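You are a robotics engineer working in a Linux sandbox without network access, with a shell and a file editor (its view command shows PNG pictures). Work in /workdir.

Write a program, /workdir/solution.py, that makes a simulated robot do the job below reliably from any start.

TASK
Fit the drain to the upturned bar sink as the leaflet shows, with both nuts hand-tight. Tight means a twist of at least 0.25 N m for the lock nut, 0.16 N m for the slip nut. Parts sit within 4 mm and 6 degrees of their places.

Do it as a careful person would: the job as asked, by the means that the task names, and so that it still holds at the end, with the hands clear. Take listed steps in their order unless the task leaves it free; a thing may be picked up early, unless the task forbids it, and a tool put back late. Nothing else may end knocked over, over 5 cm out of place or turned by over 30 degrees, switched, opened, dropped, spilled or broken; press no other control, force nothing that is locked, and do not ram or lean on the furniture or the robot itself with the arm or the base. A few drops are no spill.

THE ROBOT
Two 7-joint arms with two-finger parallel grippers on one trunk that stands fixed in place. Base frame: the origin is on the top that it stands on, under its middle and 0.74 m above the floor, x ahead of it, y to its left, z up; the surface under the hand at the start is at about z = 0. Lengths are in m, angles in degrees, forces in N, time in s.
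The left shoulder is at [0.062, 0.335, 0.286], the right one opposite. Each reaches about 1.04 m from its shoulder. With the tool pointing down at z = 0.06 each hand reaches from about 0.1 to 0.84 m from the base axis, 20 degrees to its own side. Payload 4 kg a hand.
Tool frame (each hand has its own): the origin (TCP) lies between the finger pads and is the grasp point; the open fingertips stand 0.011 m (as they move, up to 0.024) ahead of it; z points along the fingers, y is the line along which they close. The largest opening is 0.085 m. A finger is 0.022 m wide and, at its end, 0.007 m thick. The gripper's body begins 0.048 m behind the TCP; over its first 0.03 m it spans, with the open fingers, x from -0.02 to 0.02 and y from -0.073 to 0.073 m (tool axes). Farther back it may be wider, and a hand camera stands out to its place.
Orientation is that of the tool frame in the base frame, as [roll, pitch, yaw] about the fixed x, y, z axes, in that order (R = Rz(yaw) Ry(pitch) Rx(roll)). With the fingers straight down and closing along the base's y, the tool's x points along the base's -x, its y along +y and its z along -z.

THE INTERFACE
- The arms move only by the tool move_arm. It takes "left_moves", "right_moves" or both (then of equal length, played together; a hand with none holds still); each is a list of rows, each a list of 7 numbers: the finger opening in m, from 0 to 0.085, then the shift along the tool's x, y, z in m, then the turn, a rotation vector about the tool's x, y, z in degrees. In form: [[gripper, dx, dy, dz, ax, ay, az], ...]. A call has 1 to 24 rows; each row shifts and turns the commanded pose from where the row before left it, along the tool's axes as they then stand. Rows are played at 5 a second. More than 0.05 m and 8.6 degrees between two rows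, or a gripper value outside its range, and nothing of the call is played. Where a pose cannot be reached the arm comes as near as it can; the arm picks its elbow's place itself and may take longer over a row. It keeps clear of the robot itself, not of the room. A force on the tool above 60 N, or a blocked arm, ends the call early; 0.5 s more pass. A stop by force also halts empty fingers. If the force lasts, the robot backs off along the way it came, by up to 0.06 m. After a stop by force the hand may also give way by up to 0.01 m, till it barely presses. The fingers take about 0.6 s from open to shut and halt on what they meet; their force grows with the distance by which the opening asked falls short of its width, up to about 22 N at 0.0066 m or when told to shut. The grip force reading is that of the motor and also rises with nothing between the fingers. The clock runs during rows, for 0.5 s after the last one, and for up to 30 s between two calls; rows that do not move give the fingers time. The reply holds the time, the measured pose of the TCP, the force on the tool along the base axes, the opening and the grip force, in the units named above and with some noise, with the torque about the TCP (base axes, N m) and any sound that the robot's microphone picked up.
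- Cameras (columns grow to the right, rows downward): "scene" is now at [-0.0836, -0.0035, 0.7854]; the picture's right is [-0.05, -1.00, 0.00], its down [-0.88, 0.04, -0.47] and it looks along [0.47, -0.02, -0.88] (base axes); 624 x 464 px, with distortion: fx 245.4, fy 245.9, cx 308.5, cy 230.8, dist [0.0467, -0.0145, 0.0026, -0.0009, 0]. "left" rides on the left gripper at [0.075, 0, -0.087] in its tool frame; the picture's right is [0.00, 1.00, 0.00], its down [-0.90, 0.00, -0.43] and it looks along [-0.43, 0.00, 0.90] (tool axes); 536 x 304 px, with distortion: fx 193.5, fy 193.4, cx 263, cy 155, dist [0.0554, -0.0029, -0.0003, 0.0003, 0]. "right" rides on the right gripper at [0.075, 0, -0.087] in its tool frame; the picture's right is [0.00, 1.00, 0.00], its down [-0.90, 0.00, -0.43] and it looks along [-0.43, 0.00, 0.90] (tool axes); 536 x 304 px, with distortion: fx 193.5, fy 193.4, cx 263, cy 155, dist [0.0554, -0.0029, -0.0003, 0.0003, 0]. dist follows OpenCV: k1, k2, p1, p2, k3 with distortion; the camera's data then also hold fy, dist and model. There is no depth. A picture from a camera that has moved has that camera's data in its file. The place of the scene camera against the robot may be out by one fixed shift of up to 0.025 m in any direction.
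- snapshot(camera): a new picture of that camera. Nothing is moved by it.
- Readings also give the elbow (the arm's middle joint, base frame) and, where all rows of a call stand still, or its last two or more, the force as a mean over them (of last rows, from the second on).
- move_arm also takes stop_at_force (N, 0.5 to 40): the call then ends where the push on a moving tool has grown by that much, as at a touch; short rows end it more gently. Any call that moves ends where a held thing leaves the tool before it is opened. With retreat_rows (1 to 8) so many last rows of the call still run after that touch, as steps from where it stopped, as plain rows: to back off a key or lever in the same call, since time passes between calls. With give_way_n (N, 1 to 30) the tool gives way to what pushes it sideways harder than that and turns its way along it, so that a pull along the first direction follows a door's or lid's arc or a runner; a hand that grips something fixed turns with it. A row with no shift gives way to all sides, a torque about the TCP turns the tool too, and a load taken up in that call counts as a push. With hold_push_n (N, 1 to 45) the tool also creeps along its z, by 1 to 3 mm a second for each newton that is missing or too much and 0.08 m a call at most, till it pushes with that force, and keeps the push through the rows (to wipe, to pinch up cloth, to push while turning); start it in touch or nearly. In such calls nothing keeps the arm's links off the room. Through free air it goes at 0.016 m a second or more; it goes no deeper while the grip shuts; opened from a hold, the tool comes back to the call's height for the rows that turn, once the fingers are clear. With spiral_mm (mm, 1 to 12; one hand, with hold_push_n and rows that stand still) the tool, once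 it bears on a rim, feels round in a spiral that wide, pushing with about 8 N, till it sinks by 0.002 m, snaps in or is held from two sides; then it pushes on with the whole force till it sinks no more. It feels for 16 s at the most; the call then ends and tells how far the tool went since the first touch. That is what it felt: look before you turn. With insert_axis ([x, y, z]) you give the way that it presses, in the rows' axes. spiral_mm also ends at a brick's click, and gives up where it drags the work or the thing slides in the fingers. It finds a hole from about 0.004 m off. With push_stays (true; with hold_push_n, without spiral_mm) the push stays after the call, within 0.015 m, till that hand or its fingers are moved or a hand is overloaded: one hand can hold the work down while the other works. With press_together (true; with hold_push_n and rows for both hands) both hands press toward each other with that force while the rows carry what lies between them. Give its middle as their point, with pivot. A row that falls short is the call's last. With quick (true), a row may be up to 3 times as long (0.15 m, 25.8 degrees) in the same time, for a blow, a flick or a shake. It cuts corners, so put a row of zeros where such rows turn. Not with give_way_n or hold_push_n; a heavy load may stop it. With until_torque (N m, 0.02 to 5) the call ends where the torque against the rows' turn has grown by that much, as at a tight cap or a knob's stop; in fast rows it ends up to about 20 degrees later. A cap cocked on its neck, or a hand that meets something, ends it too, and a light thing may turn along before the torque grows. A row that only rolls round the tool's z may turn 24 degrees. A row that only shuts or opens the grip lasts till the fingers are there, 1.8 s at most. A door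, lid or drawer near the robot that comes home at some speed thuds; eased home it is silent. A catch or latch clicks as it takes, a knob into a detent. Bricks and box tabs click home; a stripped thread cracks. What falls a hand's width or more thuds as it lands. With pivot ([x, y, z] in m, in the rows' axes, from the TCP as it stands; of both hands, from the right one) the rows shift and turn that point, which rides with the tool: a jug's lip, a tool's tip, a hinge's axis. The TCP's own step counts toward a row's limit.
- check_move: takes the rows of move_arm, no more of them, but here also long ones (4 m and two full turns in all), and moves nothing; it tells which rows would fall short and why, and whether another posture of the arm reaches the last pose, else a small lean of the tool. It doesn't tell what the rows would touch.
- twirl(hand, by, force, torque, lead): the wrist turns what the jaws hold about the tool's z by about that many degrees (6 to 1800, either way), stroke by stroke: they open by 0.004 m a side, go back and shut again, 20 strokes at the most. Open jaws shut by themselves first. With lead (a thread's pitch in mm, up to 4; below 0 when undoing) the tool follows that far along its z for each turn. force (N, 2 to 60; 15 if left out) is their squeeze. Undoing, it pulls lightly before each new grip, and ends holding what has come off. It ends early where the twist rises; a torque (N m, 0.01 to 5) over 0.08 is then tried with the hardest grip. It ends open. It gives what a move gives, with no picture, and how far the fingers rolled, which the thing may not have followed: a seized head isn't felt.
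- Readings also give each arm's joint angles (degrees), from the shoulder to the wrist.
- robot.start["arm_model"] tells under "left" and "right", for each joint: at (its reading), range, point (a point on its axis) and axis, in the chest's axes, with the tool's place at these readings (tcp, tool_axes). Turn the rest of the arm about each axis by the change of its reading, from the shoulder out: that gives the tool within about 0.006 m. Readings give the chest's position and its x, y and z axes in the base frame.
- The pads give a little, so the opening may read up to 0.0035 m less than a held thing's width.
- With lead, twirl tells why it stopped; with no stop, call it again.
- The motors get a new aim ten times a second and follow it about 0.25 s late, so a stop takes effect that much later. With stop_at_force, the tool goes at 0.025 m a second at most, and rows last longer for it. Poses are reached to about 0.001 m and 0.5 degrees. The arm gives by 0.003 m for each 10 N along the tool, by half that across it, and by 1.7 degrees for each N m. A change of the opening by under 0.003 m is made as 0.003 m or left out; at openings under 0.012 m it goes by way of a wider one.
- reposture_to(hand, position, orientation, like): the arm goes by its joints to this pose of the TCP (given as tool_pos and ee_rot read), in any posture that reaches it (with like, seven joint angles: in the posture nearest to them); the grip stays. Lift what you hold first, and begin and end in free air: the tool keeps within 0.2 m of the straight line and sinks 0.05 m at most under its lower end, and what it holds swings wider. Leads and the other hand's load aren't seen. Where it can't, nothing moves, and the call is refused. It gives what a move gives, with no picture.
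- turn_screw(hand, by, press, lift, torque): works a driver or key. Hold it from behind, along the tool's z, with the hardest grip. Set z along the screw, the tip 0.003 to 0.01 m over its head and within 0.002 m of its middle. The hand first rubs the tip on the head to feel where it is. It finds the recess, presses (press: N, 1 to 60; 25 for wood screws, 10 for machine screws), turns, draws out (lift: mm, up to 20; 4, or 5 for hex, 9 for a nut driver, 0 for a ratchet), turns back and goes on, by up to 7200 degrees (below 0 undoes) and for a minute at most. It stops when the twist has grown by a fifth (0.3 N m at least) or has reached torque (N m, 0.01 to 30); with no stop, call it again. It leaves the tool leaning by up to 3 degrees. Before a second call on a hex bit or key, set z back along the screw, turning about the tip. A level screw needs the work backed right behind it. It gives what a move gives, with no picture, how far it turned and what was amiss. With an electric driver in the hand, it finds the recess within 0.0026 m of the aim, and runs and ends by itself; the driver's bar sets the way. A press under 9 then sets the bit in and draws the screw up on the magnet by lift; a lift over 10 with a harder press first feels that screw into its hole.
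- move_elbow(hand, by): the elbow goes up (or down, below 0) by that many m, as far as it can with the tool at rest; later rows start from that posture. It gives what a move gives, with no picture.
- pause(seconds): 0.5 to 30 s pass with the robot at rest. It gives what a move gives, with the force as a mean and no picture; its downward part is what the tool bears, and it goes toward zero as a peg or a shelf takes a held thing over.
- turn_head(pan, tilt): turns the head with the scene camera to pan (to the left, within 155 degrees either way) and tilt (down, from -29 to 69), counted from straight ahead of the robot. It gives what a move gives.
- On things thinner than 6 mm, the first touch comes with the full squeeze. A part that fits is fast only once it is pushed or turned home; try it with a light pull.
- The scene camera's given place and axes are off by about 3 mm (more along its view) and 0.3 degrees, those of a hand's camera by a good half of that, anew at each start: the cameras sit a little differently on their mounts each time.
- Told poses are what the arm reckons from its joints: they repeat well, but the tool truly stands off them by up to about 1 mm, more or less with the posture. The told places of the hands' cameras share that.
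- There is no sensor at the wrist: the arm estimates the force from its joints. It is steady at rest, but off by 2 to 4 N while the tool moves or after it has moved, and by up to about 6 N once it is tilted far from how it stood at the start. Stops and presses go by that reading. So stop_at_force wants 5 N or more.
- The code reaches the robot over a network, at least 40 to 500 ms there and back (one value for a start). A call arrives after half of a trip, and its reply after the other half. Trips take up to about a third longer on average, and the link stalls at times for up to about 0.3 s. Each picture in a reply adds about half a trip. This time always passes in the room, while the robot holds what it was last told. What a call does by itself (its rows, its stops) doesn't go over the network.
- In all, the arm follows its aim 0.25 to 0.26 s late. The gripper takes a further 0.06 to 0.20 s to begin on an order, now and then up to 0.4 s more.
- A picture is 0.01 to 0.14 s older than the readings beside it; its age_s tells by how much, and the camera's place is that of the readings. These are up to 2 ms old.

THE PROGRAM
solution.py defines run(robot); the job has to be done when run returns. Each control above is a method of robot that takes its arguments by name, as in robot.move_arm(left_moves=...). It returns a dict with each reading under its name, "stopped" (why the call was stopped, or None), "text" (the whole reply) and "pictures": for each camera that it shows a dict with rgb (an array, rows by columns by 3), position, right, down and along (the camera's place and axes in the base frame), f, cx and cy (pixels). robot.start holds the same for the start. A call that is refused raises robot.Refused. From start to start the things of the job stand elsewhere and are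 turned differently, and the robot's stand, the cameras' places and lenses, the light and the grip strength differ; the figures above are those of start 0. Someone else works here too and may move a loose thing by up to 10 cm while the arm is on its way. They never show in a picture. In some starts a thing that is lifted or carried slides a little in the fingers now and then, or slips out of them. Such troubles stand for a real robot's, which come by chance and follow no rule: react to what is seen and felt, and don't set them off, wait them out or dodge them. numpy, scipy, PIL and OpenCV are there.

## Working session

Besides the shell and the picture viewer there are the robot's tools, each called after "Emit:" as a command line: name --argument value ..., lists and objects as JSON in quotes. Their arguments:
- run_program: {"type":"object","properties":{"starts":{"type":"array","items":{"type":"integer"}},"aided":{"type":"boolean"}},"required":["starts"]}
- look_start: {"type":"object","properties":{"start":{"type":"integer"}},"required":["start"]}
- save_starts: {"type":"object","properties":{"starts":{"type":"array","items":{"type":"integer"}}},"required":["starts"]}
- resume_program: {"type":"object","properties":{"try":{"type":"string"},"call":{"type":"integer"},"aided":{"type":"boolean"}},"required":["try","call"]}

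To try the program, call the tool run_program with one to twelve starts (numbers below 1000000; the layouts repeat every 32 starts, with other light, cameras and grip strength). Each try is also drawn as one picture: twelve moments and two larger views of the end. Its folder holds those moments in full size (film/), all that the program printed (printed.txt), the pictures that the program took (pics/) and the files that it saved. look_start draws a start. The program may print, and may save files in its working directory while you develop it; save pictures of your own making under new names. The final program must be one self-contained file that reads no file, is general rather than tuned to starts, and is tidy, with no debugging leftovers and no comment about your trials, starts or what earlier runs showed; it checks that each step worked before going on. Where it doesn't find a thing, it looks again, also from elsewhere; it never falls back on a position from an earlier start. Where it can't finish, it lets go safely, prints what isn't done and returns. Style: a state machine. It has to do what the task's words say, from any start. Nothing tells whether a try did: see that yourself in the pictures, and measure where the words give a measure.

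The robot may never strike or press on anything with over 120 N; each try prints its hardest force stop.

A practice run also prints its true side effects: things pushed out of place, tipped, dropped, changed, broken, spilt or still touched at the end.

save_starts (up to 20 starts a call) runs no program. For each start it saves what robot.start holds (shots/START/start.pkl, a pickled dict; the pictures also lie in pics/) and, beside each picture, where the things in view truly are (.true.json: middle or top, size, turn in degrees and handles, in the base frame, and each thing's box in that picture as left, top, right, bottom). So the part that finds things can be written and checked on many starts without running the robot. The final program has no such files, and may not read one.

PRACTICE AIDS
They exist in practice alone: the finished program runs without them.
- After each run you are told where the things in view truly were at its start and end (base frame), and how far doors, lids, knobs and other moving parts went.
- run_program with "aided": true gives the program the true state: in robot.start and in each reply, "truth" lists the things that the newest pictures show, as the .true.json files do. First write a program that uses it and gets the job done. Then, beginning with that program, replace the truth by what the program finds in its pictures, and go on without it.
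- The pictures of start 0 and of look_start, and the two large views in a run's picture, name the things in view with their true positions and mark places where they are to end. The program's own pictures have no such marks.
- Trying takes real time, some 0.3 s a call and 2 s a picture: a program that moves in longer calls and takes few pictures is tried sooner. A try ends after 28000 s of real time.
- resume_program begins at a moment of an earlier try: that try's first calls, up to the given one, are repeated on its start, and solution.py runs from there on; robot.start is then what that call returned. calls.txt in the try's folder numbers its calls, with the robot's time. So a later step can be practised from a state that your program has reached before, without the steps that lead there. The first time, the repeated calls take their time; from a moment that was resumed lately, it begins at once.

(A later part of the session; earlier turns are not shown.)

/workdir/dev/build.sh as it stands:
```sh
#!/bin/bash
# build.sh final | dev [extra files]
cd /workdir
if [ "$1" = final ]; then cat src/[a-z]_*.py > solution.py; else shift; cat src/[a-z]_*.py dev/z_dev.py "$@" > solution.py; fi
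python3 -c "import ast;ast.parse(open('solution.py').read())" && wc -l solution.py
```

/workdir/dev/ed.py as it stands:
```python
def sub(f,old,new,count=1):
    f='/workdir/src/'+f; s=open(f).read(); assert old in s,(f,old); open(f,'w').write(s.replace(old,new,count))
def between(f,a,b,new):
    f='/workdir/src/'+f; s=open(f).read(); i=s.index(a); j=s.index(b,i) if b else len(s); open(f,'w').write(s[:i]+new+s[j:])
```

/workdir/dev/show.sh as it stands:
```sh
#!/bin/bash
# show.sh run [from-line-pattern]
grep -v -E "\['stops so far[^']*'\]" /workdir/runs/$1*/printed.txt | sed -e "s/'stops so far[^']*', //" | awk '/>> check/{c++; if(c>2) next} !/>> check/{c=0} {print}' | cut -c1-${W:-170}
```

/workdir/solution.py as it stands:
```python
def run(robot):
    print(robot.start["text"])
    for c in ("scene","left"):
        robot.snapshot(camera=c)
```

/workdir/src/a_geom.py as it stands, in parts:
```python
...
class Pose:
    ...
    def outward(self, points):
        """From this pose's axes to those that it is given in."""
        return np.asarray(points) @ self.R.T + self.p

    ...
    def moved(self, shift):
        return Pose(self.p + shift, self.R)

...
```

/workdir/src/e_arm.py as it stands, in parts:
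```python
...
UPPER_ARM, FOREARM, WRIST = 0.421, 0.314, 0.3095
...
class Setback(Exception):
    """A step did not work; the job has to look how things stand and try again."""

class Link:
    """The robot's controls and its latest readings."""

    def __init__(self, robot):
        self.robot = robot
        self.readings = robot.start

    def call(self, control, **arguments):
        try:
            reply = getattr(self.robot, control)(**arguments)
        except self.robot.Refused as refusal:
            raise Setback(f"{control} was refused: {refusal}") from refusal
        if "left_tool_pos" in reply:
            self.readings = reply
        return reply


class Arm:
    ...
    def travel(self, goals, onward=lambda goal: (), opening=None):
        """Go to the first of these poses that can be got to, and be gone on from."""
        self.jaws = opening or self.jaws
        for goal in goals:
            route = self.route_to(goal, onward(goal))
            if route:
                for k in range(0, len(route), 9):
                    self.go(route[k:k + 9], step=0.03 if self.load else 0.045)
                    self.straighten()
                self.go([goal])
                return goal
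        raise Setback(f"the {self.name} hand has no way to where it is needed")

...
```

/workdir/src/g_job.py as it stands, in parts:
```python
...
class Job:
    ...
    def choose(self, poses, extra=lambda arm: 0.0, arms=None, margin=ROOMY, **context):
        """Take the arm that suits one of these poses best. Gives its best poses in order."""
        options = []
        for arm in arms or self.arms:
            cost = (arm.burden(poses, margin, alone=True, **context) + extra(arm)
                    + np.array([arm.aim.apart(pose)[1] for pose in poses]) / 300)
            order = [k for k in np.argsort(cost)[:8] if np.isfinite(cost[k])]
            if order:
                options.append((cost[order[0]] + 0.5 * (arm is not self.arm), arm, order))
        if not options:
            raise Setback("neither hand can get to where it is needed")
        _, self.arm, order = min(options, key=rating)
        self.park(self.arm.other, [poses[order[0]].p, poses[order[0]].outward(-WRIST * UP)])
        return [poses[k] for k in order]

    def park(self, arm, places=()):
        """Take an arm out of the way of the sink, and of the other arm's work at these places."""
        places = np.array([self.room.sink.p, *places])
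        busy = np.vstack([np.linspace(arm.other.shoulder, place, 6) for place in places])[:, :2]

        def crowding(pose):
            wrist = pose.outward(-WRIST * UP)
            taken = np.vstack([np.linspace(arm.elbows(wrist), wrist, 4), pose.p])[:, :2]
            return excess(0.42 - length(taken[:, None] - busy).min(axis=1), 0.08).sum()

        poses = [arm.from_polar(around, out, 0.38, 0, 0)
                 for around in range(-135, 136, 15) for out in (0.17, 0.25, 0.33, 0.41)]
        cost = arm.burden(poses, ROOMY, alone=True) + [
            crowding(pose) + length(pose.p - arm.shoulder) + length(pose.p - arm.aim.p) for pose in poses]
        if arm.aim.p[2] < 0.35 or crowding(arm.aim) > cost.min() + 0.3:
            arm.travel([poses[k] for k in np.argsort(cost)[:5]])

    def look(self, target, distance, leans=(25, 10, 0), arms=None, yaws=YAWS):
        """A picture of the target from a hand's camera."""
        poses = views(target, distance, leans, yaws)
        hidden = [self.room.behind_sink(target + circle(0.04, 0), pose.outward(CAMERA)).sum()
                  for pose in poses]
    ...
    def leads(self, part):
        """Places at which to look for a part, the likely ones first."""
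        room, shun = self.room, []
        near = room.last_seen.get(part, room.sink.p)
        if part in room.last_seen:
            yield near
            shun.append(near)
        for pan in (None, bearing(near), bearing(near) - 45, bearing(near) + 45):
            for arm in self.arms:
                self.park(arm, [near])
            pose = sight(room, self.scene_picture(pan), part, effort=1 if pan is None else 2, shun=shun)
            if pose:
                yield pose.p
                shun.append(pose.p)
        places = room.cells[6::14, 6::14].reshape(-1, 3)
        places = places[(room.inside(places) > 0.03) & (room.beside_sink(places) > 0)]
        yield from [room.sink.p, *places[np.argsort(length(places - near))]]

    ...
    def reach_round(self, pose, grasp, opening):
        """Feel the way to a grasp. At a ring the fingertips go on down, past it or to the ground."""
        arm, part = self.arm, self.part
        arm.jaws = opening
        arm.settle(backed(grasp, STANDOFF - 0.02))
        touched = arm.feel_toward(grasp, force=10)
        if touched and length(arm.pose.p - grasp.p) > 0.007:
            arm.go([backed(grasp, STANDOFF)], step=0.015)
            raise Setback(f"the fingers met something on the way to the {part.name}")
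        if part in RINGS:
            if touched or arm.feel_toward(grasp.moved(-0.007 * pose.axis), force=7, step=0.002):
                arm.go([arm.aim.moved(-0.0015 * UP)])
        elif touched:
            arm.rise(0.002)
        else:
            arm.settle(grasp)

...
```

```bash
cd /workdir; grep -h RES runs/031_start4/printed.txt runs/030_start4/printed.txt | cut -c1-150
```

```text
RES 50 0.002 0.02 z -1.4 0.0 F 1.5 2.3 opening 0.0 21.9 lifted 0.0 25.8 ([0.173, 0.166, 0.001], [0.0, 0.002], 0)
RES 50 0.002 0.032 z -1.9 -0.3 F 1.2 -0.1 opening 0.0 25.4 lifted 0.0 25.8 ([0.18, 0.169, 0.001], [0.0, 0.002], 0)
RES 50 0.004 0.02 z -1.5 -1.4 F 5.3 4.0 opening 0.0101 31.8 lifted 0.0101 32.1 ([0.179, 0.171, 0.04], [0.038, 0.041], 1)
RES 50 0.004 0.032 z -2.1 -1.4 F 4.7 5.2 opening 0.0101 32.4 lifted 0.0101 31.7 ([0.183, 0.167, 0.039], [0.038, 0.041], 1)
RES 50 0.007 0.02 z -1.5 -1.4 F 9.4 9.8 opening 0.0101 30.8 lifted 0.0101 29.8 ([0.183, 0.167, 0.037], [0.036, 0.038], 0)
RES 55 0.002 0.02 z -1.6 -1.5 F 1.2 1.1 opening 0.0101 31.7 lifted 0.0101 31.3 ([0.184, 0.168, 0.042], [0.041, 0.043], 0)
RES 55 0.002 0.032 z -1.3 -1.2 F -1.0 -0.9 opening 0.0101 31.9 lifted 0.0101 31.9 ([0.184, 0.168, 0.042], [0.041, 0.043], 0)
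RES 55 0.004 0.02 z -1.7 -1.6 F 5.7 4.9 opening 0.0101 30.8 lifted 0.0101 30.1 ([0.185, 0.169, 0.039], [0.038, 0.04], 0)
RES 55 0.004 0.032 z -2.1 -1.5 F 1.8 2.9 opening 0.0101 31.6 lifted 0.0101 31.8 ([0.184, 0.168, 0.04], [0.039, 0.041], 0)
RES 55 0.007 0.02 z -1.6 -1.5 F 6.7 7.7 opening 0.0101 31.7 lifted 0.0 25.6 ([0.067, 0.146, 0.001], [0.0, 0.002], 0)
RES the right arm was stopped: stopped in row 4 (right hand): the arm was blocked; the commanded pose is now the measured one
RES the right arm was stopped: stopped in row 11 (right hand): the arm was blocked; the commanded pose is now the measured one
RES the right arm was stopped: stopped in row 11 (right hand): the force on the tool passed its limit at 60 N (the readings are from after the stop); 
RES the right arm was stopped: stopped in row 11 (right hand): the arm was blocked (forearm on something outside); the commanded pose is now the measu
RES the right arm was stopped: stopped in row 11 (right hand): the arm was blocked; the commanded pose is now the measured one
RES the right arm was stopped: stopped in row 11 (right hand): the arm was blocked (forearm on something outside); the commanded pose is now the measu
RES the right arm was stopped: stopped in row 11 (right hand): the arm was blocked; the commanded pose is now the measured one
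RES the right arm was stopped: stopped in row 11 (right hand): the arm was blocked; the commanded pose is now the measured one
RES the right arm was stopped: stopped in row 11 (right hand): the arm was blocked; the commanded pose is now the measured one
RES the right arm was stopped: stopped in row 11 (right hand): the arm was blocked (forearm on something outside); the commanded pose is now the measu
RES the right arm was stopped: stopped in row 11 (right hand): the arm was blocked (forearm on something outside); the commanded pose is now the measu
RES the right arm was stopped: stopped in row 11 (right hand): the force on the tool passed its limit at 60 N (the readings are from after the stop); 
RES the right arm was stopped: stopped in row 11 (right hand): the force on the tool passed its limit at 60 N (the readings are from after the stop); 
RES the right arm was stopped: stopped in row 11 (right hand): the arm was blocked (forearm on something outside); the commanded pose is now the measu
RES the right arm was stopped: stopped in row 11 (right hand): the arm was blocked; the commanded pose is now the measured one
RES down [0.6, 0.6, 0.1] [-0.1, 0.5, 0.3] 0.0851 ([0.067, 0.147, 0.001], [0.0, 0.002], 0)
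RES drag 0.085 5 None [-48.9, -18.8, -0.5] [2.0, 1.4, 3.8] 0.0851 ([0.021, 0.129, 0.001], [0.0, 0.002], 0)
RES down [0.1, 1.3, -0.3] [0.5, -0.7, -0.4] 0.0851 ([0.021, 0.129, 0.001], [0.0, 0.002], 0)
RES drag 0.085 3 None [50.0, 0.6, -2.2] [-1.2, 0.1, 1.4] 0.0851 ([0.056, 0.128, 0.001], [0.0, 0.002], 0)
RES 0.002 0.0000 15 0 z -0.8 0.4 F 2.1 4.1 opening 0.0 22.0([0.174, 0.166, 0.001], [0.0, 0.002], 0) lifted 0.0 25.7 ([0.174, 0.166, 0.001], [0.0, 0.00
RES 0.002 0.0000 30 0 z -0.9 -0.1 F 1.9 4.6 opening 0.0 22.2([0.173, 0.166, 0.001], [0.0, 0.002], 0) lifted 0.0 25.5 ([0.173, 0.166, 0.001], [0.0, 0.0
RES 0.002 0.0000 45 0 z -1.3 -0.3 F 0.8 5.4 opening 0.0 21.9([0.174, 0.166, 0.001], [0.0, 0.002], 0) lifted 0.0 25.7 ([0.174, 0.166, 0.001], [0.0, 0.0
RES 0.002 0.0000 55 0 z -1.5 -1.4 F 1.2 1.2 opening 0.0101 32.0([0.174, 0.166, 0.001], [0.0, 0.002], 0) lifted 0.0101 32.0 ([0.175, 0.166, 0.023], [0.
RES 0.008 0.0000 0 0 z -0.7 0.3 F 12.4 13.1 opening 0.0 6.6([0.176, 0.17, 0.001], [0.0, 0.002], 0) lifted 0.0008 0.0 ([0.175, 0.167, 0.001], [0.0, 0.0
RES 0.008 0.0000 30 0 z -1.1 -0.0 F 13.8 13.8 opening 0.0 12.6([0.177, 0.168, 0.001], [0.0, 0.002], 0) lifted 0.0 0.0 ([0.176, 0.166, 0.001], [0.0, 0.
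RES 0.002 0.0000 0 3 z -0.7 -0.2 F 2.8 2.5 opening 0.0 25.5([0.175, 0.165, 0.001], [0.0, 0.002], 0) lifted 0.0 25.5 ([0.175, 0.165, 0.001], [0.0, 0.00
RES 0.002 0.0000 0 -3 z -0.6 0.1 F 2.4 2.8 opening 0.0 21.8([0.178, 0.169, 0.001], [0.0, 0.002], 0) lifted 0.0 25.4 ([0.178, 0.168, 0.001], [0.0, 0.00
RES 0.002 0.0000 0 9 z -0.6 -1.4 F 4.9 3.5 opening 0.0 26.0([0.175, 0.166, 0.001], [0.0, 0.002], 0) lifted 0.0 25.8 ([0.175, 0.166, 0.001], [0.0, 0.00
RES 0.002 0.0000 0 -9 z -0.1 -1.1 F 4.5 1.9 opening 0.0 25.2([0.178, 0.169, 0.001], [0.0, 0.002], 0) lifted 0.0 25.4 ([0.178, 0.169, 0.001], [0.0, 0.0
```

```bash
cd /workdir/dev; python3 - <<'E'
from ed import *
sub('g_job.py','arm.go([arm.aim.moved(-0.0015 * UP)])','arm.go([arm.aim.moved(-0.0028 * UP)])')
E
cd ..; dev/build.sh dev
```

```text
1918 solution.py
```

Emit:
run_program --starts '[3,6,9,10]' --aided true

```text
start 3: the program ran to its end; ended at 808 s after 442 calls; force stops 0; side effects: none; picture: runs/034_start3/film.png
truly, at the start (base frame, m): rubber gasket middle [0.162, 0.158, 0.02], turned -68.0 degrees; friction ring middle [0.213, 0.031, 0.019], turned -68.0 degrees; lock shell middle [0.049, -0.494, 0.021], turned 88.0 degrees; tailpiece washer middle [0.198, -0.502, 0.006], turned 17.0 degrees; flanged tailpiece middle [0.416, -0.552, 0.038], turned -87.0 degrees; lock nut middle [0.304, -0.463, 0.005], turned -70.0 degrees; slip nut middle [0.342, -0.706, 0.008], turned -178.0 degrees; bar sink middle [0.36, -0.23, 0.097], turned -90.0 degrees; drain leaflet middle [0.545, 0.183, 0.133], turned -94.0 degrees
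truly, at the end (base frame, m): rubber gasket middle [0.361, -0.229, 0.129], turned -74.0 degrees; friction ring middle [0.36, -0.229, 0.131], turned -142.0 degrees; lock shell middle [0.36, -0.229, 0.153], turned 79.0 degrees; flanged tailpiece middle [0.36, -0.229, 0.233], turned -55.0 degrees; lock nut middle [0.36, -0.229, 0.178], turned -90.0 degrees; slip nut middle [0.36, -0.229, 0.193], turned -178.0 degrees; drain leaflet middle [0.545, 0.183, 0.133], turned -94.0 degrees
 [-0.3, 0.2]
    329 right feel_toward False left [-0.0, 0.1, 0.5] F [-0.6, 1.1, 0.1] foot 0.2044
== check [slip nut] call 331 t=609
    334 right travel [ 0.402 -0.23   0.297] yaw 0 lean -12 q [14, 16, 1, 91, -3, 85, -13]
    335 locate_sink True [359.7, -230.0] yaw 90.1 err [-0.3, -0.0]
    335 fit_seated slip nut [0.0, 0.0, 0.0] tilt 0 true [0.36, -0.23, 0.199] [0.192, 0.207] tilt 0 yaw -176.0
== tighten_slip_nut [slip nut] call 335 t=612
    339 left travel [0.47 0.33 0.38] yaw 0 lean 0 q [4, 13, 6, 78, -2, 89, 2]
    342 right travel [ 0.463 -0.23   0.311] yaw 0 lean -12 q [13, 24, 2, 77, -3, 91, -11]
    343 locate_sink True [360.1, -230.1] yaw 90.3 err [0.1, -0.1]
    348 right travel [ 0.324 -0.194  0.257] yaw 135 lean -45 q [67, 12, -3, 123, 43, 73, 42]
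    350 right feel_toward False left [-0.0, 0.8, 0.7] F [2.5, 0.0, -0.3]
    353 right stroke 90 False opening 0.0576 Mz -0.27 F [-3.6, 0.7, -0.3] q [5, 98, 22]
    359 right stroke 90 False opening 0.0576 Mz -0.21 F [-0.8, 4.4, 0.0] q [5, 98, 23]
    365 right stroke 90 False opening 0.0572 Mz -0.26 F [-4.8, 2.1, 0.5] q [5, 98, 23]
    371 right stroke 90 False opening 0.0572 Mz -0.13 F [-5.9, 3.2, -1.5] q [4, 98, 23]
    377 right stroke 90 False opening 0.0572 Mz -0.18 F [-3.7, 2.5, -0.8] q [4, 98, 23]
    383 right stroke 90 False opening 0.0572 Mz -0.17 F [-3.6, 2.7, -0.6] q [4, 98, 23]
    389 right stroke 90 False opening 0.0568 Mz -0.1 F [-6.6, 1.2, 0.2] q [4, 98, 23]
    395 right stroke 90 False opening 0.0568 Mz -0.04 F [-4.9, 1.8, -1.7] q [4, 98, 23]
    401 right stroke 90 False opening 0.0568 Mz 0.01 F [-4.5, 2.3, -1.1] q [4, 97, 23]
    407 right stroke 90 False opening 0.0568 Mz -0.21 F [-5.3, -0.7, -0.6] q [4, 97, 23]
    413 right stroke 90 False opening 0.0568 Mz -0.25 F [-7.3, 1.0, 0.2] q [4, 98, 23]
    419 right stroke 90 False opening 0.0568 Mz 0.14 F [-6.4, 1.5, 0.1] q [4, 98, 24]
     >> 424 move_arm ['stopped in row 3 (right hand): the torque grew by the amount asked; the commanded pose is now the measured one']
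    424 right stroke 11 True opening 0.0572 Mz -0.28 F [2.4, 0.5, -0.1] q [43, 66, 38]
     >> 430 move_arm ['stopped in row 3 (right hand): the torque grew by the amount asked; the commanded pose is now the measured one']
    430 right stroke 11 True opening 0.0572 Mz -0.32 F [2.6, 1.0, -0.1] q [43, 66, 38]
== finish [] call 432 t=785
    442 right travel [ 0.06 -0.74  0.38] yaw -90 lean 0 q [-87, 13, 4, 78, -1, 89, 2]
The drain is fitted and both nuts are tight.

start 6: the program ran to its end; ended at 879 s after 474 calls; force stops 0; side effects: none; picture: runs/034_start6/film.png
truly, at the start (base frame, m): rubber gasket middle [0.324, 0.314, 0.02], turned -95.0 degrees; friction ring middle [0.313, 0.178, 0.019], turned -95.0 degrees; lock shell middle [0.506, -0.403, 0.021], turned -179.0 degrees; tailpiece washer middle [0.207, -0.437, 0.006], turned 89.0 degrees; flanged tailpiece middle [0.401, -0.518, 0.038], turned -34.0 degrees; lock nut middle [0.144, -0.004, 0.005], turned 178.0 degrees; slip nut middle [0.077, -0.2, 0.008], turned -156.0 degrees; bar sink middle [0.36, -0.08, 0.097], turned -90.0 degrees; sink clip carton middle [0.68, -0.56, 0.04], turned -97.0 degrees
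truly, at the end (base frame, m): rubber gasket middle [0.358, -0.078, 0.129], turned -91.0 degrees; friction ring middle [0.356, -0.078, 0.131], turned -100.0 degrees; lock shell middle [0.357, -0.077, 0.153], turned 178.0 degrees; flanged tailpiece middle [0.357, -0.078, 0.233], turned -4.0 degrees; lock nut middle [0.357, -0.077, 0.178], turned -175.0 degrees; slip nut middle [0.357, -0.077, 0.193], turned -129.0 degrees; seal rest middle [0.319, 0.246, 0.009], turned -95.0 degrees; drain leaflet middle [0.591, 0.336, 0.133], turned -89.0 degrees
356 left feel_toward False left [-0.2, 0.3, 0.7] F [-1.2, -0.2, 1.7] foot 0.2096
== check [slip nut] call 358 t=665
    361 left travel [ 0.336 -0.116  0.297] yaw -120 lean -12 q [67, 36, 5, 59, 7, 92, 58]
    362 locate_sink True [357.8, -79.3] yaw 90.2 err [-1.2, 0.7]
    362 fit_seated slip nut [0.0, 0.0, 0.0] tilt 0 true [0.359, -0.08, 0.199] [0.192, 0.207] tilt 0 yaw -128.0
== tighten_slip_nut [slip nut] call 362 t=668
    367 left travel [0.31 0.33 0.38] yaw 0 lean 0 q [5, -9, 4, 101, 1, 88, -1]
    374 right travel [ 0.41  -0.169  0.311] yaw -60 lean -12 q [11, 13, -6, 92, -11, 78, -74]
    375 locate_sink True [359.1, -78.3] yaw 89.8 err [0.1, 1.7]
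    382 right travel [ 0.307 -0.079  0.257] yaw -180 lean -45 q [67, 6, -18, 131, 60, 57, 55]
    385 right feel_toward False left [0.5, -1.0, -0.2] F [1.2, -2.1, -1.2]
    389 right stroke 90 False opening 0.0572 Mz -0.04 F [1.8, -2.1, 1.8] q [21, 99, 29]
    395 right stroke 90 False opening 0.0572 Mz 0.11 F [0.2, -1.2, -0.4] q [22, 99, 29]
    401 right stroke 90 False opening 0.0568 Mz -0.12 F [-0.3, -3.8, 1.3] q [22, 99, 29]
    407 right stroke 90 False opening 0.0568 Mz 0.14 F [-3.8, -1.5, 1.6] q [22, 100, 28]
    413 right stroke 90 False opening 0.0568 Mz -0.17 F [1.8, -0.6, 0.4] q [22, 99, 28]
    419 right stroke 90 False opening 0.0568 Mz -0.02 F [-1.5, -1.9, 0.1] q [22, 99, 28]
    425 right stroke 90 False opening 0.0568 Mz -0.19 F [0.4, 0.0, 1.3] q [22, 99, 28]
    430 right stroke 90 False opening 0.0568 Mz -0.05 F [-0.5, 0.5, 0.2] q [22, 99, 28]
    436 right stroke 90 False opening 0.0568 Mz 0.01 F [-0.9, -0.8, -0.2] q [22, 99, 28]
    442 right stroke 90 False opening 0.0568 Mz -0.01 F [-4.5, 1.8, 2.0] q [22, 99, 27]
    447 right stroke 90 False opening 0.0568 Mz -0.07 F [-2.5, -1.5, 1.5] q [23, 99, 27]
    453 right stroke 89 False opening 0.0568 Mz 0.24 F [-4.0, -0.3, 1.2] q [23, 100, 28]
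     >> 459 move_arm ['stopped in row 3 (right hand): the torque grew by the amount asked; the commanded pose is now the measured one']
    459 right stroke 7 True opening 0.0572 Mz 0.31 F [2.9, 0.1, -0.5] q [69, 53, 44]
     >> 464 move_arm ['stopped in row 3 (right hand): the torque grew by the amount asked; the commanded pose is now the measured one']
    464 right stroke 8 True opening 0.0572 Mz 0.03 F [0.4, 2.6, -0.2] q [68, 55, 43]
== finish [] call 466 t=863
    474 right travel [ 0.237 -0.507  0.38 ] yaw -45 lean 0 q [-38, -9, 6, 101, 1, 88, -1]
The drain is fitted and both nuts are tight.

start 9: the program ran to its end; ended at 872 s after 499 calls; force stops 0; side effects: none; picture: runs/034_start9/film.png
truly, at the start (base frame, m): rubber gasket middle [0.65, -0.42, 0.02], turned 161.0 degrees; friction ring middle [0.522, -0.376, 0.019], turned 161.0 degrees; lock shell middle [0.151, 0.013, 0.021], turned -124.0 degrees; tailpiece washer middle [0.097, 0.197, 0.006], turned -56.0 degrees; flanged tailpiece middle [0.007, -0.173, 0.038], turned 94.0 degrees; lock nut middle [0.094, -0.123, 0.005], turned 9.0 degrees; slip nut middle [0.247, 0.125, 0.008], turned 51.0 degrees; bar sink middle [0.29, -0.233, 0.097], turned 135.0 degrees
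truly, at the end (base frame, m): rubber gasket middle [0.289, -0.234, 0.129], turned 168.0 degrees; friction ring middle [0.29, -0.234, 0.131], turned 166.0 degrees; lock shell middle [0.29, -0.235, 0.153], turned -126.0 degrees; flanged tailpiece middle [0.29, -0.234, 0.233], turned 109.0 degrees; lock nut middle [0.29, -0.235, 0.178], turned -14.0 degrees; slip nut middle [0.29, -0.235, 0.193], turned 9.0 degrees; drain leaflet middle [0.442, -0.629, 0.133], turned 138.0 degrees
] yaw 134.9 err [0.0, -1.4]
    398 fit_seated slip nut [0.0, 0.0, 0.0] tilt 0 true [0.29, -0.234, 0.199] [0.192, 0.207] tilt 0 yaw 7.0
== tighten_slip_nut [slip nut] call 398 t=706
    401 right travel [ 0.29  -0.132  0.311] yaw 90 lean -12 q [34, 7, -17, 100, 10, 83, 37]
    402 locate_sink True [289.7, -235.1] yaw 134.8 err [-0.3, -1.1]
    405 right travel [ 0.29  -0.185  0.257] yaw 90 lean -45 q [46, 26, -16, 101, 26, 95, 19]
    407 right feel_toward False left [0.0, -0.5, 0.5] F [-0.5, 2.5, -0.9]
    411 right stroke 90 False opening 0.0576 Mz 0.25 F [-0.7, 8.8, -1.2] q [-10, 94, -6]
    417 right stroke 90 False opening 0.0576 Mz 0.18 F [-1.9, 5.5, -1.2] q [-10, 94, -6]
    423 right stroke 90 False opening 0.0576 Mz 0.14 F [-1.8, 9.0, -0.9] q [-10, 94, -6]
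    428 right stroke 90 False opening 0.0576 Mz 0.01 F [-1.5, 5.9, -0.4] q [-10, 93, -6]
    434 right stroke 90 False opening 0.0576 Mz 0.27 F [-2.5, 5.6, -0.1] q [-9, 93, -7]
    440 right stroke 90 False opening 0.0576 Mz 0.18 F [0.0, 8.5, -0.1] q [-10, 93, -6]
    446 right stroke 90 False opening 0.0576 Mz 0.23 F [-1.9, 7.7, -0.2] q [-10, 93, -7]
    452 right stroke 90 False opening 0.0576 Mz 0.25 F [0.4, 7.1, -1.0] q [-9, 93, -7]
    458 right stroke 90 False opening 0.0576 Mz 0.24 F [-0.1, 6.2, -1.5] q [-9, 93, -7]
    464 right stroke 90 False opening 0.0580 Mz 0.17 F [-2.2, 6.3, 0.4] q [-9, 93, -7]
    470 right stroke 90 False opening 0.0580 Mz 0.38 F [-0.7, 6.4, 1.3] q [-9, 93, -7]
    476 right stroke 90 False opening 0.0569 Mz 0.5 F [0.7, 5.2, -0.6] q [-9, 93, -7]
     >> 482 move_arm ['stopped in row 3 (right hand): the torque grew by the amount asked; the commanded pose is now the measured one']
    482 right stroke 6 True opening 0.0571 Mz -0.08 F [2.7, 2.0, 1.9] q [26, 87, 15]
     >> 488 move_arm ['stopped in row 3 (right hand): the torque grew by the amount asked; the commanded pose is now the measured one']
    488 right stroke 10 True opening 0.0580 Mz -0.01 F [0.6, 0.4, 1.8] q [25, 88, 14]
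== finish [] call 490 t=859
     >> check w 10, 11, 12, 13, 14 (row 10: the arm would meet the robot's body; short by 0.046 m and 5.0 degrees; another posture of the arm reaches the last pose)
     >> check w 10, 11, 12, 13, 14 (row 10: the arm would meet the robot's body; short by 0.007 m and 1.0 degrees; another posture of the arm reaches the last pose)
    499 right travel [ 0.265 -0.685  0.38 ] yaw -60 lean 0 q [-53, 13, 9, 78, -2, 89, 2]
The drain is fitted and both nuts are tight.

start 10: the program ran to its end; ended at 241 s after 257 calls; force stops 0; side effects: none; picture: runs/034_start10/film.png
truly, at the start (base frame, m): rubber gasket middle [0.283, 0.295, 0.02], turned -95.0 degrees; friction ring middle [0.272, 0.16, 0.019], turned -95.0 degrees; lock shell middle [0.424, -0.545, 0.021], turned 179.0 degrees; tailpiece washer middle [0.313, -0.506, 0.006], turned 45.0 degrees; flanged tailpiece middle [0.368, -0.309, 0.038], turned 82.0 degrees; lock nut middle [0.224, -0.299, 0.005], turned -50.0 degrees; slip nut middle [0.46, -0.38, 0.008], turned -20.0 degrees; bar sink middle [0.31, -0.08, 0.097], turned -90.0 degrees; sink clip carton middle [0.63, -0.56, 0.04], turned -97.0 degrees
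truly, at the end (base frame, m): rubber gasket middle [0.309, -0.08, 0.129], turned -99.0 degrees; friction ring middle [0.27, 0.154, 0.019], turned -101.0 degrees; lock shell middle [0.424, -0.545, 0.021], turned 179.0 degrees; tailpiece washer middle [0.313, -0.506, 0.006], turned 45.0 degrees; flanged tailpiece middle [0.368, -0.309, 0.038], turned 82.0 degrees; lock nut middle [0.224, -0.299, 0.005], turned -50.0 degrees; slip nut middle [0.46, -0.38, 0.008], turned -20.0 degrees
es; another posture of the arm reaches the last pose)
Setback: the left hand has no way to where it is needed.
== recover [friction ring] call 235 t=174
== set_aside [friction ring] call 235 t=174
     >> check , 13, 14, 15, 16, 17, 18 (row 4: the arm would meet the other arm; short by 0.011 m and 3.0 degrees; another posture of the arm reaches the last pose)
     >> check , 15, 16, 17, 18, 19, 20 (row 4: the arm would meet the other arm; short by 0.006 m and 2.0 degrees; another posture of the arm reaches the last pose)
     >> check 4, 15, 16, 17, 18, 19, 20 (row 4: the arm would meet the other arm; short by 0.01 m and 3.0 degrees; another posture of the arm reaches the last pose)
     >> check , 17, 18, 19, 20, 21, 22 (row 4: the arm would meet the other arm; short by 0.006 m and 2.0 degrees; another posture of the arm reaches the last pose)
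     >> check 6, 17, 18, 19, 20, 21, 22 (row 5: the arm would meet the other arm; short by 0.02 m and 6.0 degrees; another posture of the arm reaches the last pose)
Setback: the left hand has no way to where it is needed.
== finish [friction ring] call 240 t=174
     >> check , 13, 14, 15, 16, 17, 18 (row 4: the arm would meet the other arm; short by 0.011 m and 3.0 degrees; another posture of the arm reaches the last pose)
     >> check , 15, 16, 17, 18, 19, 20 (row 4: the arm would meet the other arm; short by 0.006 m and 2.0 degrees; another posture of the arm reaches the last pose)
     >> check 4, 15, 16, 17, 18, 19, 20 (row 4: the arm would meet the other arm; short by 0.01 m and 3.0 degrees; another posture of the arm reaches the last pose)
     >> check , 17, 18, 19, 20, 21, 22 (row 4: the arm would meet the other arm; short by 0.006 m and 2.0 degrees; another posture of the arm reaches the last pose)
     >> check 6, 17, 18, 19, 20, 21, 22 (row 5: the arm would meet the other arm; short by 0.02 m and 6.0 degrees; another posture of the arm reaches the last pose)
     >> 246 move_arm ['stopped in row 18 (right hand): the force on the tool changed by as much as was asked; the commanded pose now ']
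    246 right feel_toward True left [0.5, -0.6, -17.8] F [-1.8, 0.1, 3.0] foot 0.0178
    257 right travel [ 0.265 -0.685  0.38 ] yaw -60 lean 0 q [-57, 13, 4, 78, -1, 89, 1]
Not done: the friction ring is not fitted.
Not done: the lock shell is not fitted.
Not done: the lock nut is not fitted.
Not done: the tailpiece washer is not fitted.
Not done: the tailpiece is not fitted.
Not done: the slip nut is not fitted.
```

```bash
cd /workdir; W=170 dev/show.sh 034_start10 | sed -n 1,75p | cut -c1-170 | tail -50
```

```text
    53 calibrate 3 views [0.8, -0.0, 1.0] [-0.05  0.09 -0.06] sink [310.0, -79.3]
    57 right travel [0.235 0.305 0.117] yaw 80 lean 0 q [76, 58, 4, 48, -4, 74, 8]
    58 again 0.98 at [282.9, 296.3, 18.0] tilt 0 err [-0.1, 1.3, -0.5] (true tilt 0)
    60 right feel_toward False left [-0.2, -0.2, 0.3] F [-1.7, -1.1, 1.3]
    61 right feel_toward False left [-0.3, -0.4, 0.5] F [-1.6, -1.4, 1.8]
    62 again 0.95 at [283.1, 295.9, 18.0] tilt 0 err [0.1, 0.9, -0.5] (true tilt 0)
    63 right grasp opening 0.0115 force 34.8 held [-0.1, 48.5, 17.2] slant 0
== place [rubber gasket] call 65 t=122
    69 right travel [ 0.263 -0.067  0.235] yaw 75 lean 0 q [56, 8, 5, 112, -1, 60, 24]
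    70 fit_held kept at [309.9, -78.9, 219.0] tilt 0 err [0.9, 0.1, -0.5] (true tilt 0)
    70 locate_sink True [309.9, -79.5] yaw 89.9 err [-0.1, 0.5]
    72 right feel_toward False left [-0.1, -0.4, 0.3] F [-0.9, -1.0, 1.6] foot 0.1657
== check [rubber gasket] call 74 t=139
    77 right travel [ 0.321 -0.038  0.232] yaw 75 lean -12 q [59, 23, 10, 93, 1, 75, 25]
    78 locate_sink True [309.9, -79.5] yaw 89.8 err [-0.1, 0.5]
    78 fit_seated rubber gasket [0.0, 0.0, 0.0] tilt 0 true [0.309, -0.08, 0.129] [0.127, 0.13] tilt 0 yaw -99.0
== find [friction ring] call 78 t=142
    81 right travel [0.285 0.21  0.175] yaw 75 lean 0 q [70, 44, 6, 66, -5, 70, 11]
    82 best_match friction ring e3 0.98 at [271.9, 161.0, 18.0] tilt 0 err [-0.1, 1.0, -0.0] (true tilt 0)
== fetch [friction ring] call 82 t=146
== pick [friction ring] call 82 t=146
    85 right travel [0.223 0.181 0.116] yaw 90 lean -16 q [77, 52, 5, 62, 1, 81, 16]
    86 again 0.98 at [271.4, 160.6, 18.0] tilt 0 err [-0.6, 0.6, -0.0] (true tilt 0)
    88 right feel_toward False left [-0.6, 0.1, 0.5] F [-1.0, 0.0, 0.9]
    89 right feel_toward False left [-0.3, 0.3, 0.4] F [-1.1, -0.2, 1.6]
    90 again 0.96 at [271.6, 160.2, 18.0] tilt 0 err [-0.4, 0.2, -0.0] (true tilt 0)
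    91 right grasp opening 0.0113 force 34.8 held [6.5, 48.5, 18.0] slant -16
== place [friction ring] call 93 t=172
     >> check , 17, 18, 19, 20, 21, 22 (row 5: the arm would meet the other arm; short by 0.022 m and 7.0 degrees; another posture of the arm reaches the last pose)
     >> check , 17, 18, 19, 20, 21, 22 (row 5: the arm would meet the other arm; short by 0.008 m and 3.0 degrees; another posture of the arm reaches the last pose)
Setback: the left hand has no way to where it is needed.
== recover [friction ring] call 98 t=172
== set_aside [friction ring] call 100 t=174
     >> check , 13, 14, 15, 16, 17, 18 (row 4: the arm would meet the other arm; short by 0.011 m and 3.0 degrees; another posture of the arm reaches the last pose)
     >> check , 15, 16, 17, 18, 19, 20 (row 4: the arm would meet the other arm; short by 0.006 m and 2.0 degrees; another posture of the arm reaches the last pose)
Setback: the left hand has no way to where it is needed.
== recover [friction ring] call 105 t=174
== set_aside [friction ring] call 105 t=174
     >> check , 13, 14, 15, 16, 17, 18 (row 4: the arm would meet the other arm; short by 0.011 m and 3.0 degrees; another posture of the arm reaches the last pose)
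     >> check , 15, 16, 17, 18, 19, 20 (row 4: the arm would meet the other arm; short by 0.006 m and 2.0 degrees; another posture of the arm reaches the last pose)
Setback: the left hand has no way to where it is needed.
== recover [friction ring] call 110 t=174
== set_aside [friction ring] call 110 t=174
     >> check , 13, 14, 15, 16, 17, 18 (row 4: the arm would meet the other arm; short by 0.011 m and 3.0 degrees; another posture of the arm reaches the last pose)
     >> check , 15, 16, 17, 18, 19, 20 (row 4: the arm would meet the other arm; short by 0.006 m and 2.0 degrees; another posture of the arm reaches the last pose)
Setback: the left hand has no way to where it is needed.
== recover [friction ring] call 115 t=174
== set_aside [friction ring] call 115 t=174
     >> check , 13, 14, 15, 16, 17, 18 (row 4: the arm would meet the other arm; short by 0.011 m and 3.0 degrees; another posture of the arm reaches the last pose)
     >> check , 15, 16, 17, 18, 19, 20 (row 4: the arm would meet the other arm; short by 0.006 m and 2.0 degrees; another posture of the arm reaches the last pose)
```

```bash
cd /workdir; W=170 dev/show.sh 034_start10 | sed -n 1,26p | cut -c1-170; grep -c . runs/034_start*/printed.txt; for s in 3 6 9; do echo "--- $s"; W=150 dev/show.sh 034_start$s | grep -E "Setback|SLIDE|>>|not in its|True left" | grep -v -E "twirl|torque grew" | head -20; done
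```

```text
== survey [rubber gasket] call 0 t=0
    1 locate_sink True [330.1, -85.2] yaw 89.9 err [20.1, -5.2]
    7 right travel [ 0.265 -0.685  0.38 ] yaw -60 lean 0 q [-56, 13, 6, 78, -1, 89, 1]
    13 left travel [0.31 0.33 0.38] yaw 0 lean 0 q [24, -10, 19, 102, 3, 88, -5]
    14 best_match rubber gasket e1 0.99 at [302.8, 296.2, 18.0] tilt 0 err [19.8, 1.2, -0.5] (true tilt 0)
    14 best_match rubber gasket e1 0.99 at [302.8, 296.4, 18.0] tilt 0 err [19.8, 1.4, -0.5] (true tilt 0)
== find [rubber gasket] call 14 t=25
    18 left travel [ 0.343 -0.059  0.256] yaw -117 lean 25 q [37, 22, -2, 95, -27, 61, 91]
    19 locate_sink True [313.2, -80.3] yaw 90.0 err [3.2, -0.3]
    22 left travel [ 0.307 -0.052  0.256] yaw -77 lean 25 q [53, 9, 4, 113, -20, 37, 42]
    23 locate_sink True [312.6, -76.9] yaw 90.0 err [2.6, 3.1]
    27 left travel [ 0.339 -0.066  0.257] yaw 23 lean 0 q [59, 26, 6, 82, -3, 72, -75]
    28 locate_sink True [308.8, -76.2] yaw 89.9 err [-1.2, 3.8]
    28 calibrate 3 views [1.8, -0.6, 3.9] [0.11 0.14 0.05] sink [309.8, -79.1]
    33 left travel [0.338 0.332 0.175] yaw 45 lean 0 q [2, 7, 3, 127, -1, 46, -43]
    34 best_match rubber gasket e3 0.97 at [282.5, 296.5, 18.0] tilt 0 err [-0.5, 1.5, -0.5] (true tilt 0)
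== fetch [rubber gasket] call 34 t=60
== pick [rubber gasket] call 34 t=60
    39 left travel [-0.025  0.183  0.38 ] yaw -120 lean 0 q [83, -22, -20, 108, -7, 93, 18]
    44 right travel [ 0.333 -0.095  0.257] yaw -35 lean 0 q [36, 10, -5, 105, 1, 65, -76]
    45 locate_sink True [310.9, -78.8] yaw 89.7 err [0.9, 1.2]
    48 right travel [ 0.285 -0.091  0.256] yaw 25 lean 25 q [44, -7, -14, 129, 19, 38, -45]
    49 locate_sink True [309.7, -77.9] yaw 89.8 err [-0.3, 2.1]
    52 right travel [ 0.293 -0.055  0.257] yaw 125 lean 0 q [46, 11, -4, 104, 1, 65, 75]
    53 locate_sink True [309.0, -79.6] yaw 89.8 err [-1.0, 0.4]
    53 calibrate 3 views [0.8, -0.0, 1.0] [-0.05  0.09 -0.06] sink [310.0, -79.3]
runs/034_start10/printed.txt:298
runs/034_start3/printed.txt:226
runs/034_start6/printed.txt:230
runs/034_start9/printed.txt:229
--- 3
    108 fit_held SLIDE [-7.0, 0.1, 3.0] 2.4  at [365.7, -227.3, 217.1] tilt 2 err [1.7, -0.3, -0.9] (true tilt 2)
     >> 157 move_arm ['stopped in row 1 (right hand): the force on the tool changed by as much as was asked; the commanded pose now l']
    157 right feel_toward True left [-0.3, -0.3, -3.9] F [-0.7, 0.6, 0.9] foot 0.1319
     >> 188 move_arm ['stopped in row 8 (right hand): the force on the tool changed by as much as was asked; the commanded pose now l']
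    188 right feel_toward True left [-0.2, -0.7, -3.3] F [0.9, 0.8, 0.7] foot 0.1823
     >> 248 move_arm ['stopped in row 6 (right hand): the force on the tool changed by as much as was asked; the commanded pose now l']
    248 right feel_toward True left [0.0, -0.2, -3.4] F [0.5, 0.3, 0.2] foot 0.1904
     >> 277 move_arm ['stopped in row 7 (right hand): the force on the tool changed by as much as was asked; the commanded pose now l']
    277 right feel_toward True left [-0.2, -0.2, -4.0] F [-0.1, 0.7, 1.0] foot 0.1950
     >> 302 move_arm ['heard: thud', 'stopped in row 9 (right hand): the held thing left the tool; the commanded pose is now the measured one']
Setback: the slip nut slipped out of the jaws.
--- 6
    67 fit_held SLIDE [4.9, -1.0, 0.7] 0.4  at [357.5, -73.7, 218.2] tilt 0 err [-0.5, 0.3, -0.3] (true tilt 0)
     >> check , 13, 14, 15, 16, 17, 18 (row 5: the arm would meet the other arm; short by 0.018 m and 5.0 degrees; another posture of the arm reaches 
     >> check 2, 13, 14, 15, 16, 17, 18 (row 4: the arm would meet the other arm; short by 0.02 m and 5.0 degrees; another posture of the arm reaches 
    113 fit_held SLIDE [-4.8, -0.9, 1.6] 0.4  at [358.0, -85.0, 217.3] tilt 0 err [-0.0, -0.0, -0.7] (true tilt 0)
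     >> 192 move_arm ['stopped in row 8 (right hand): the force on the tool changed by as much as was asked; the commanded pose now l']
    192 right feel_toward True left [-0.5, -0.8, -3.4] F [2.0, 1.3, 2.3] foot 0.1824
     >> 261 move_arm ['stopped in row 6 (left hand): the force on the tool changed by as much as was asked; the commanded pose now li']
    261 left feel_toward True left [-0.0, 0.2, -5.6] F [-2.2, -0.6, 1.5] foot 0.1926
     >> 304 move_arm ['stopped in row 7 (right hand): the force on the tool changed by as much as was asked; the commanded pose now l']
    304 right feel_toward True left [0.1, -0.0, -4.0] F [-1.2, 1.8, 1.6] foot 0.1950
     >> 351 move_arm ['stopped in row 11 (left hand): the force on the tool changed by as much as was asked; the commanded pose now l']
    351 left feel_toward True left [-0.3, 0.1, -47.3] F [-1.0, -0.5, 0.2] foot 0.2576
--- 9
     >> check row 10, 11, 12, 13, 14 (row 10: the arm would meet the other arm; short by 0.074 m and 11.0 degrees; another posture of the arm reaches 
     >> check row 10, 11, 12, 13, 14 (row 10: the arm would meet the other arm; short by 0.069 m and 12.0 degrees; another posture of the arm reaches 
     >> check 1, 12, 13, 14, 15, 16 (row 3: the arm would meet the robot's body; short by 0.029 m and 6.0 degrees; another posture of the arm reaches 
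     >> check  would fall short: row 1 (row 1: the arm would meet the other arm; short by 0.008 m and 2.0 degrees; another posture of the arm reaches 
     >> 265 move_arm ['stopped in row 6 (right hand): the force on the tool changed by as much as was asked; the commanded pose now l']
    265 right feel_toward True left [-0.6, 0.3, -5.2] F [-0.9, 1.9, -0.1] foot 0.1922
     >> check t: row 9, 10, 11, 12, 13 (row 9: the arm would meet the other arm; short by 0.057 m and 8.0 degrees; another posture of the arm reaches 
     >> check t: row 9, 10, 11, 12, 13 (row 9: the arm would meet the other arm; short by 0.022 m and 3.0 degrees; another posture of the arm reaches 
     >> 317 move_arm ['stopped in row 5 (left hand): the force on the tool changed by as much as was asked; the commanded pose now li']
    317 left feel_toward True left [0.3, 0.5, -15.2] F [-0.4, -0.8, 1.8] foot 0.2062
     >> 321 move_arm ['stopped in row 7 (left hand): the force on the tool changed by as much as was asked; the commanded pose now li']
    321 left feel_toward True left [0.8, 0.4, -5.4] F [-0.5, -0.9, 2.6] foot 0.1964
     >> check w 10, 11, 12, 13, 14 (row 10: the arm would meet the robot's body; short by 0.046 m and 5.0 degrees; another posture of the arm reaches 
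     >> check w 10, 11, 12, 13, 14 (row 10: the arm would meet the robot's body; short by 0.007 m and 1.0 degrees; another posture of the arm reaches 
```

```bash
cd /workdir/dev; python3 - <<'E'
from ed import *
sub('e_arm.py','''class Link:''','''class NoWay(Setback):
    """A hand cannot get to where it is needed. Nothing was moved."""


class Link:''')
sub('e_arm.py','raise Setback(f"the {self.name} hand has no way','raise NoWay(f"the {self.name} hand has no way')
sub('g_job.py','raise Setback("neither hand','raise NoWay("neither hand')
sub('g_job.py','''        self.park(self.arm.other, [poses[order[0]].p, poses[order[0]].outward(-WRIST * UP)])
        return [poses[k] for k in order]
''','''        places = [poses[order[0]].p, poses[order[0]].outward(-WRIST * UP)]
        if not self.park(self.arm.other, places):       # the arm at work may bar its way
            self.park(self.arm)
            self.park(self.arm.other, places)
        return [poses[k] for k in order]
''')
sub('g_job.py','''        """Take an arm out of the way of the sink, and of the other arm's work at these places."""''',
'''        """Take an arm away from the sink and the other arm's work at places. Tells if it went."""''')
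sub('g_job.py','''            arm.travel([poses[k] for k in np.argsort(cost)[:5]])
''','''            try:
                arm.travel([poses[k] for k in np.argsort(cost)[:5]])
            except NoWay:
                return False
        return True
''')
sub('g_job.py','''            for arm in self.arms:
                with suppress(Setback):
                    self.park(arm)
''','''            for arm in (self.arm, self.arm.other, self.arm):
                with suppress(Setback):
                    self.park(arm)
''')
E
cd ..; dev/build.sh dev
```

```text
1929 solution.py
```

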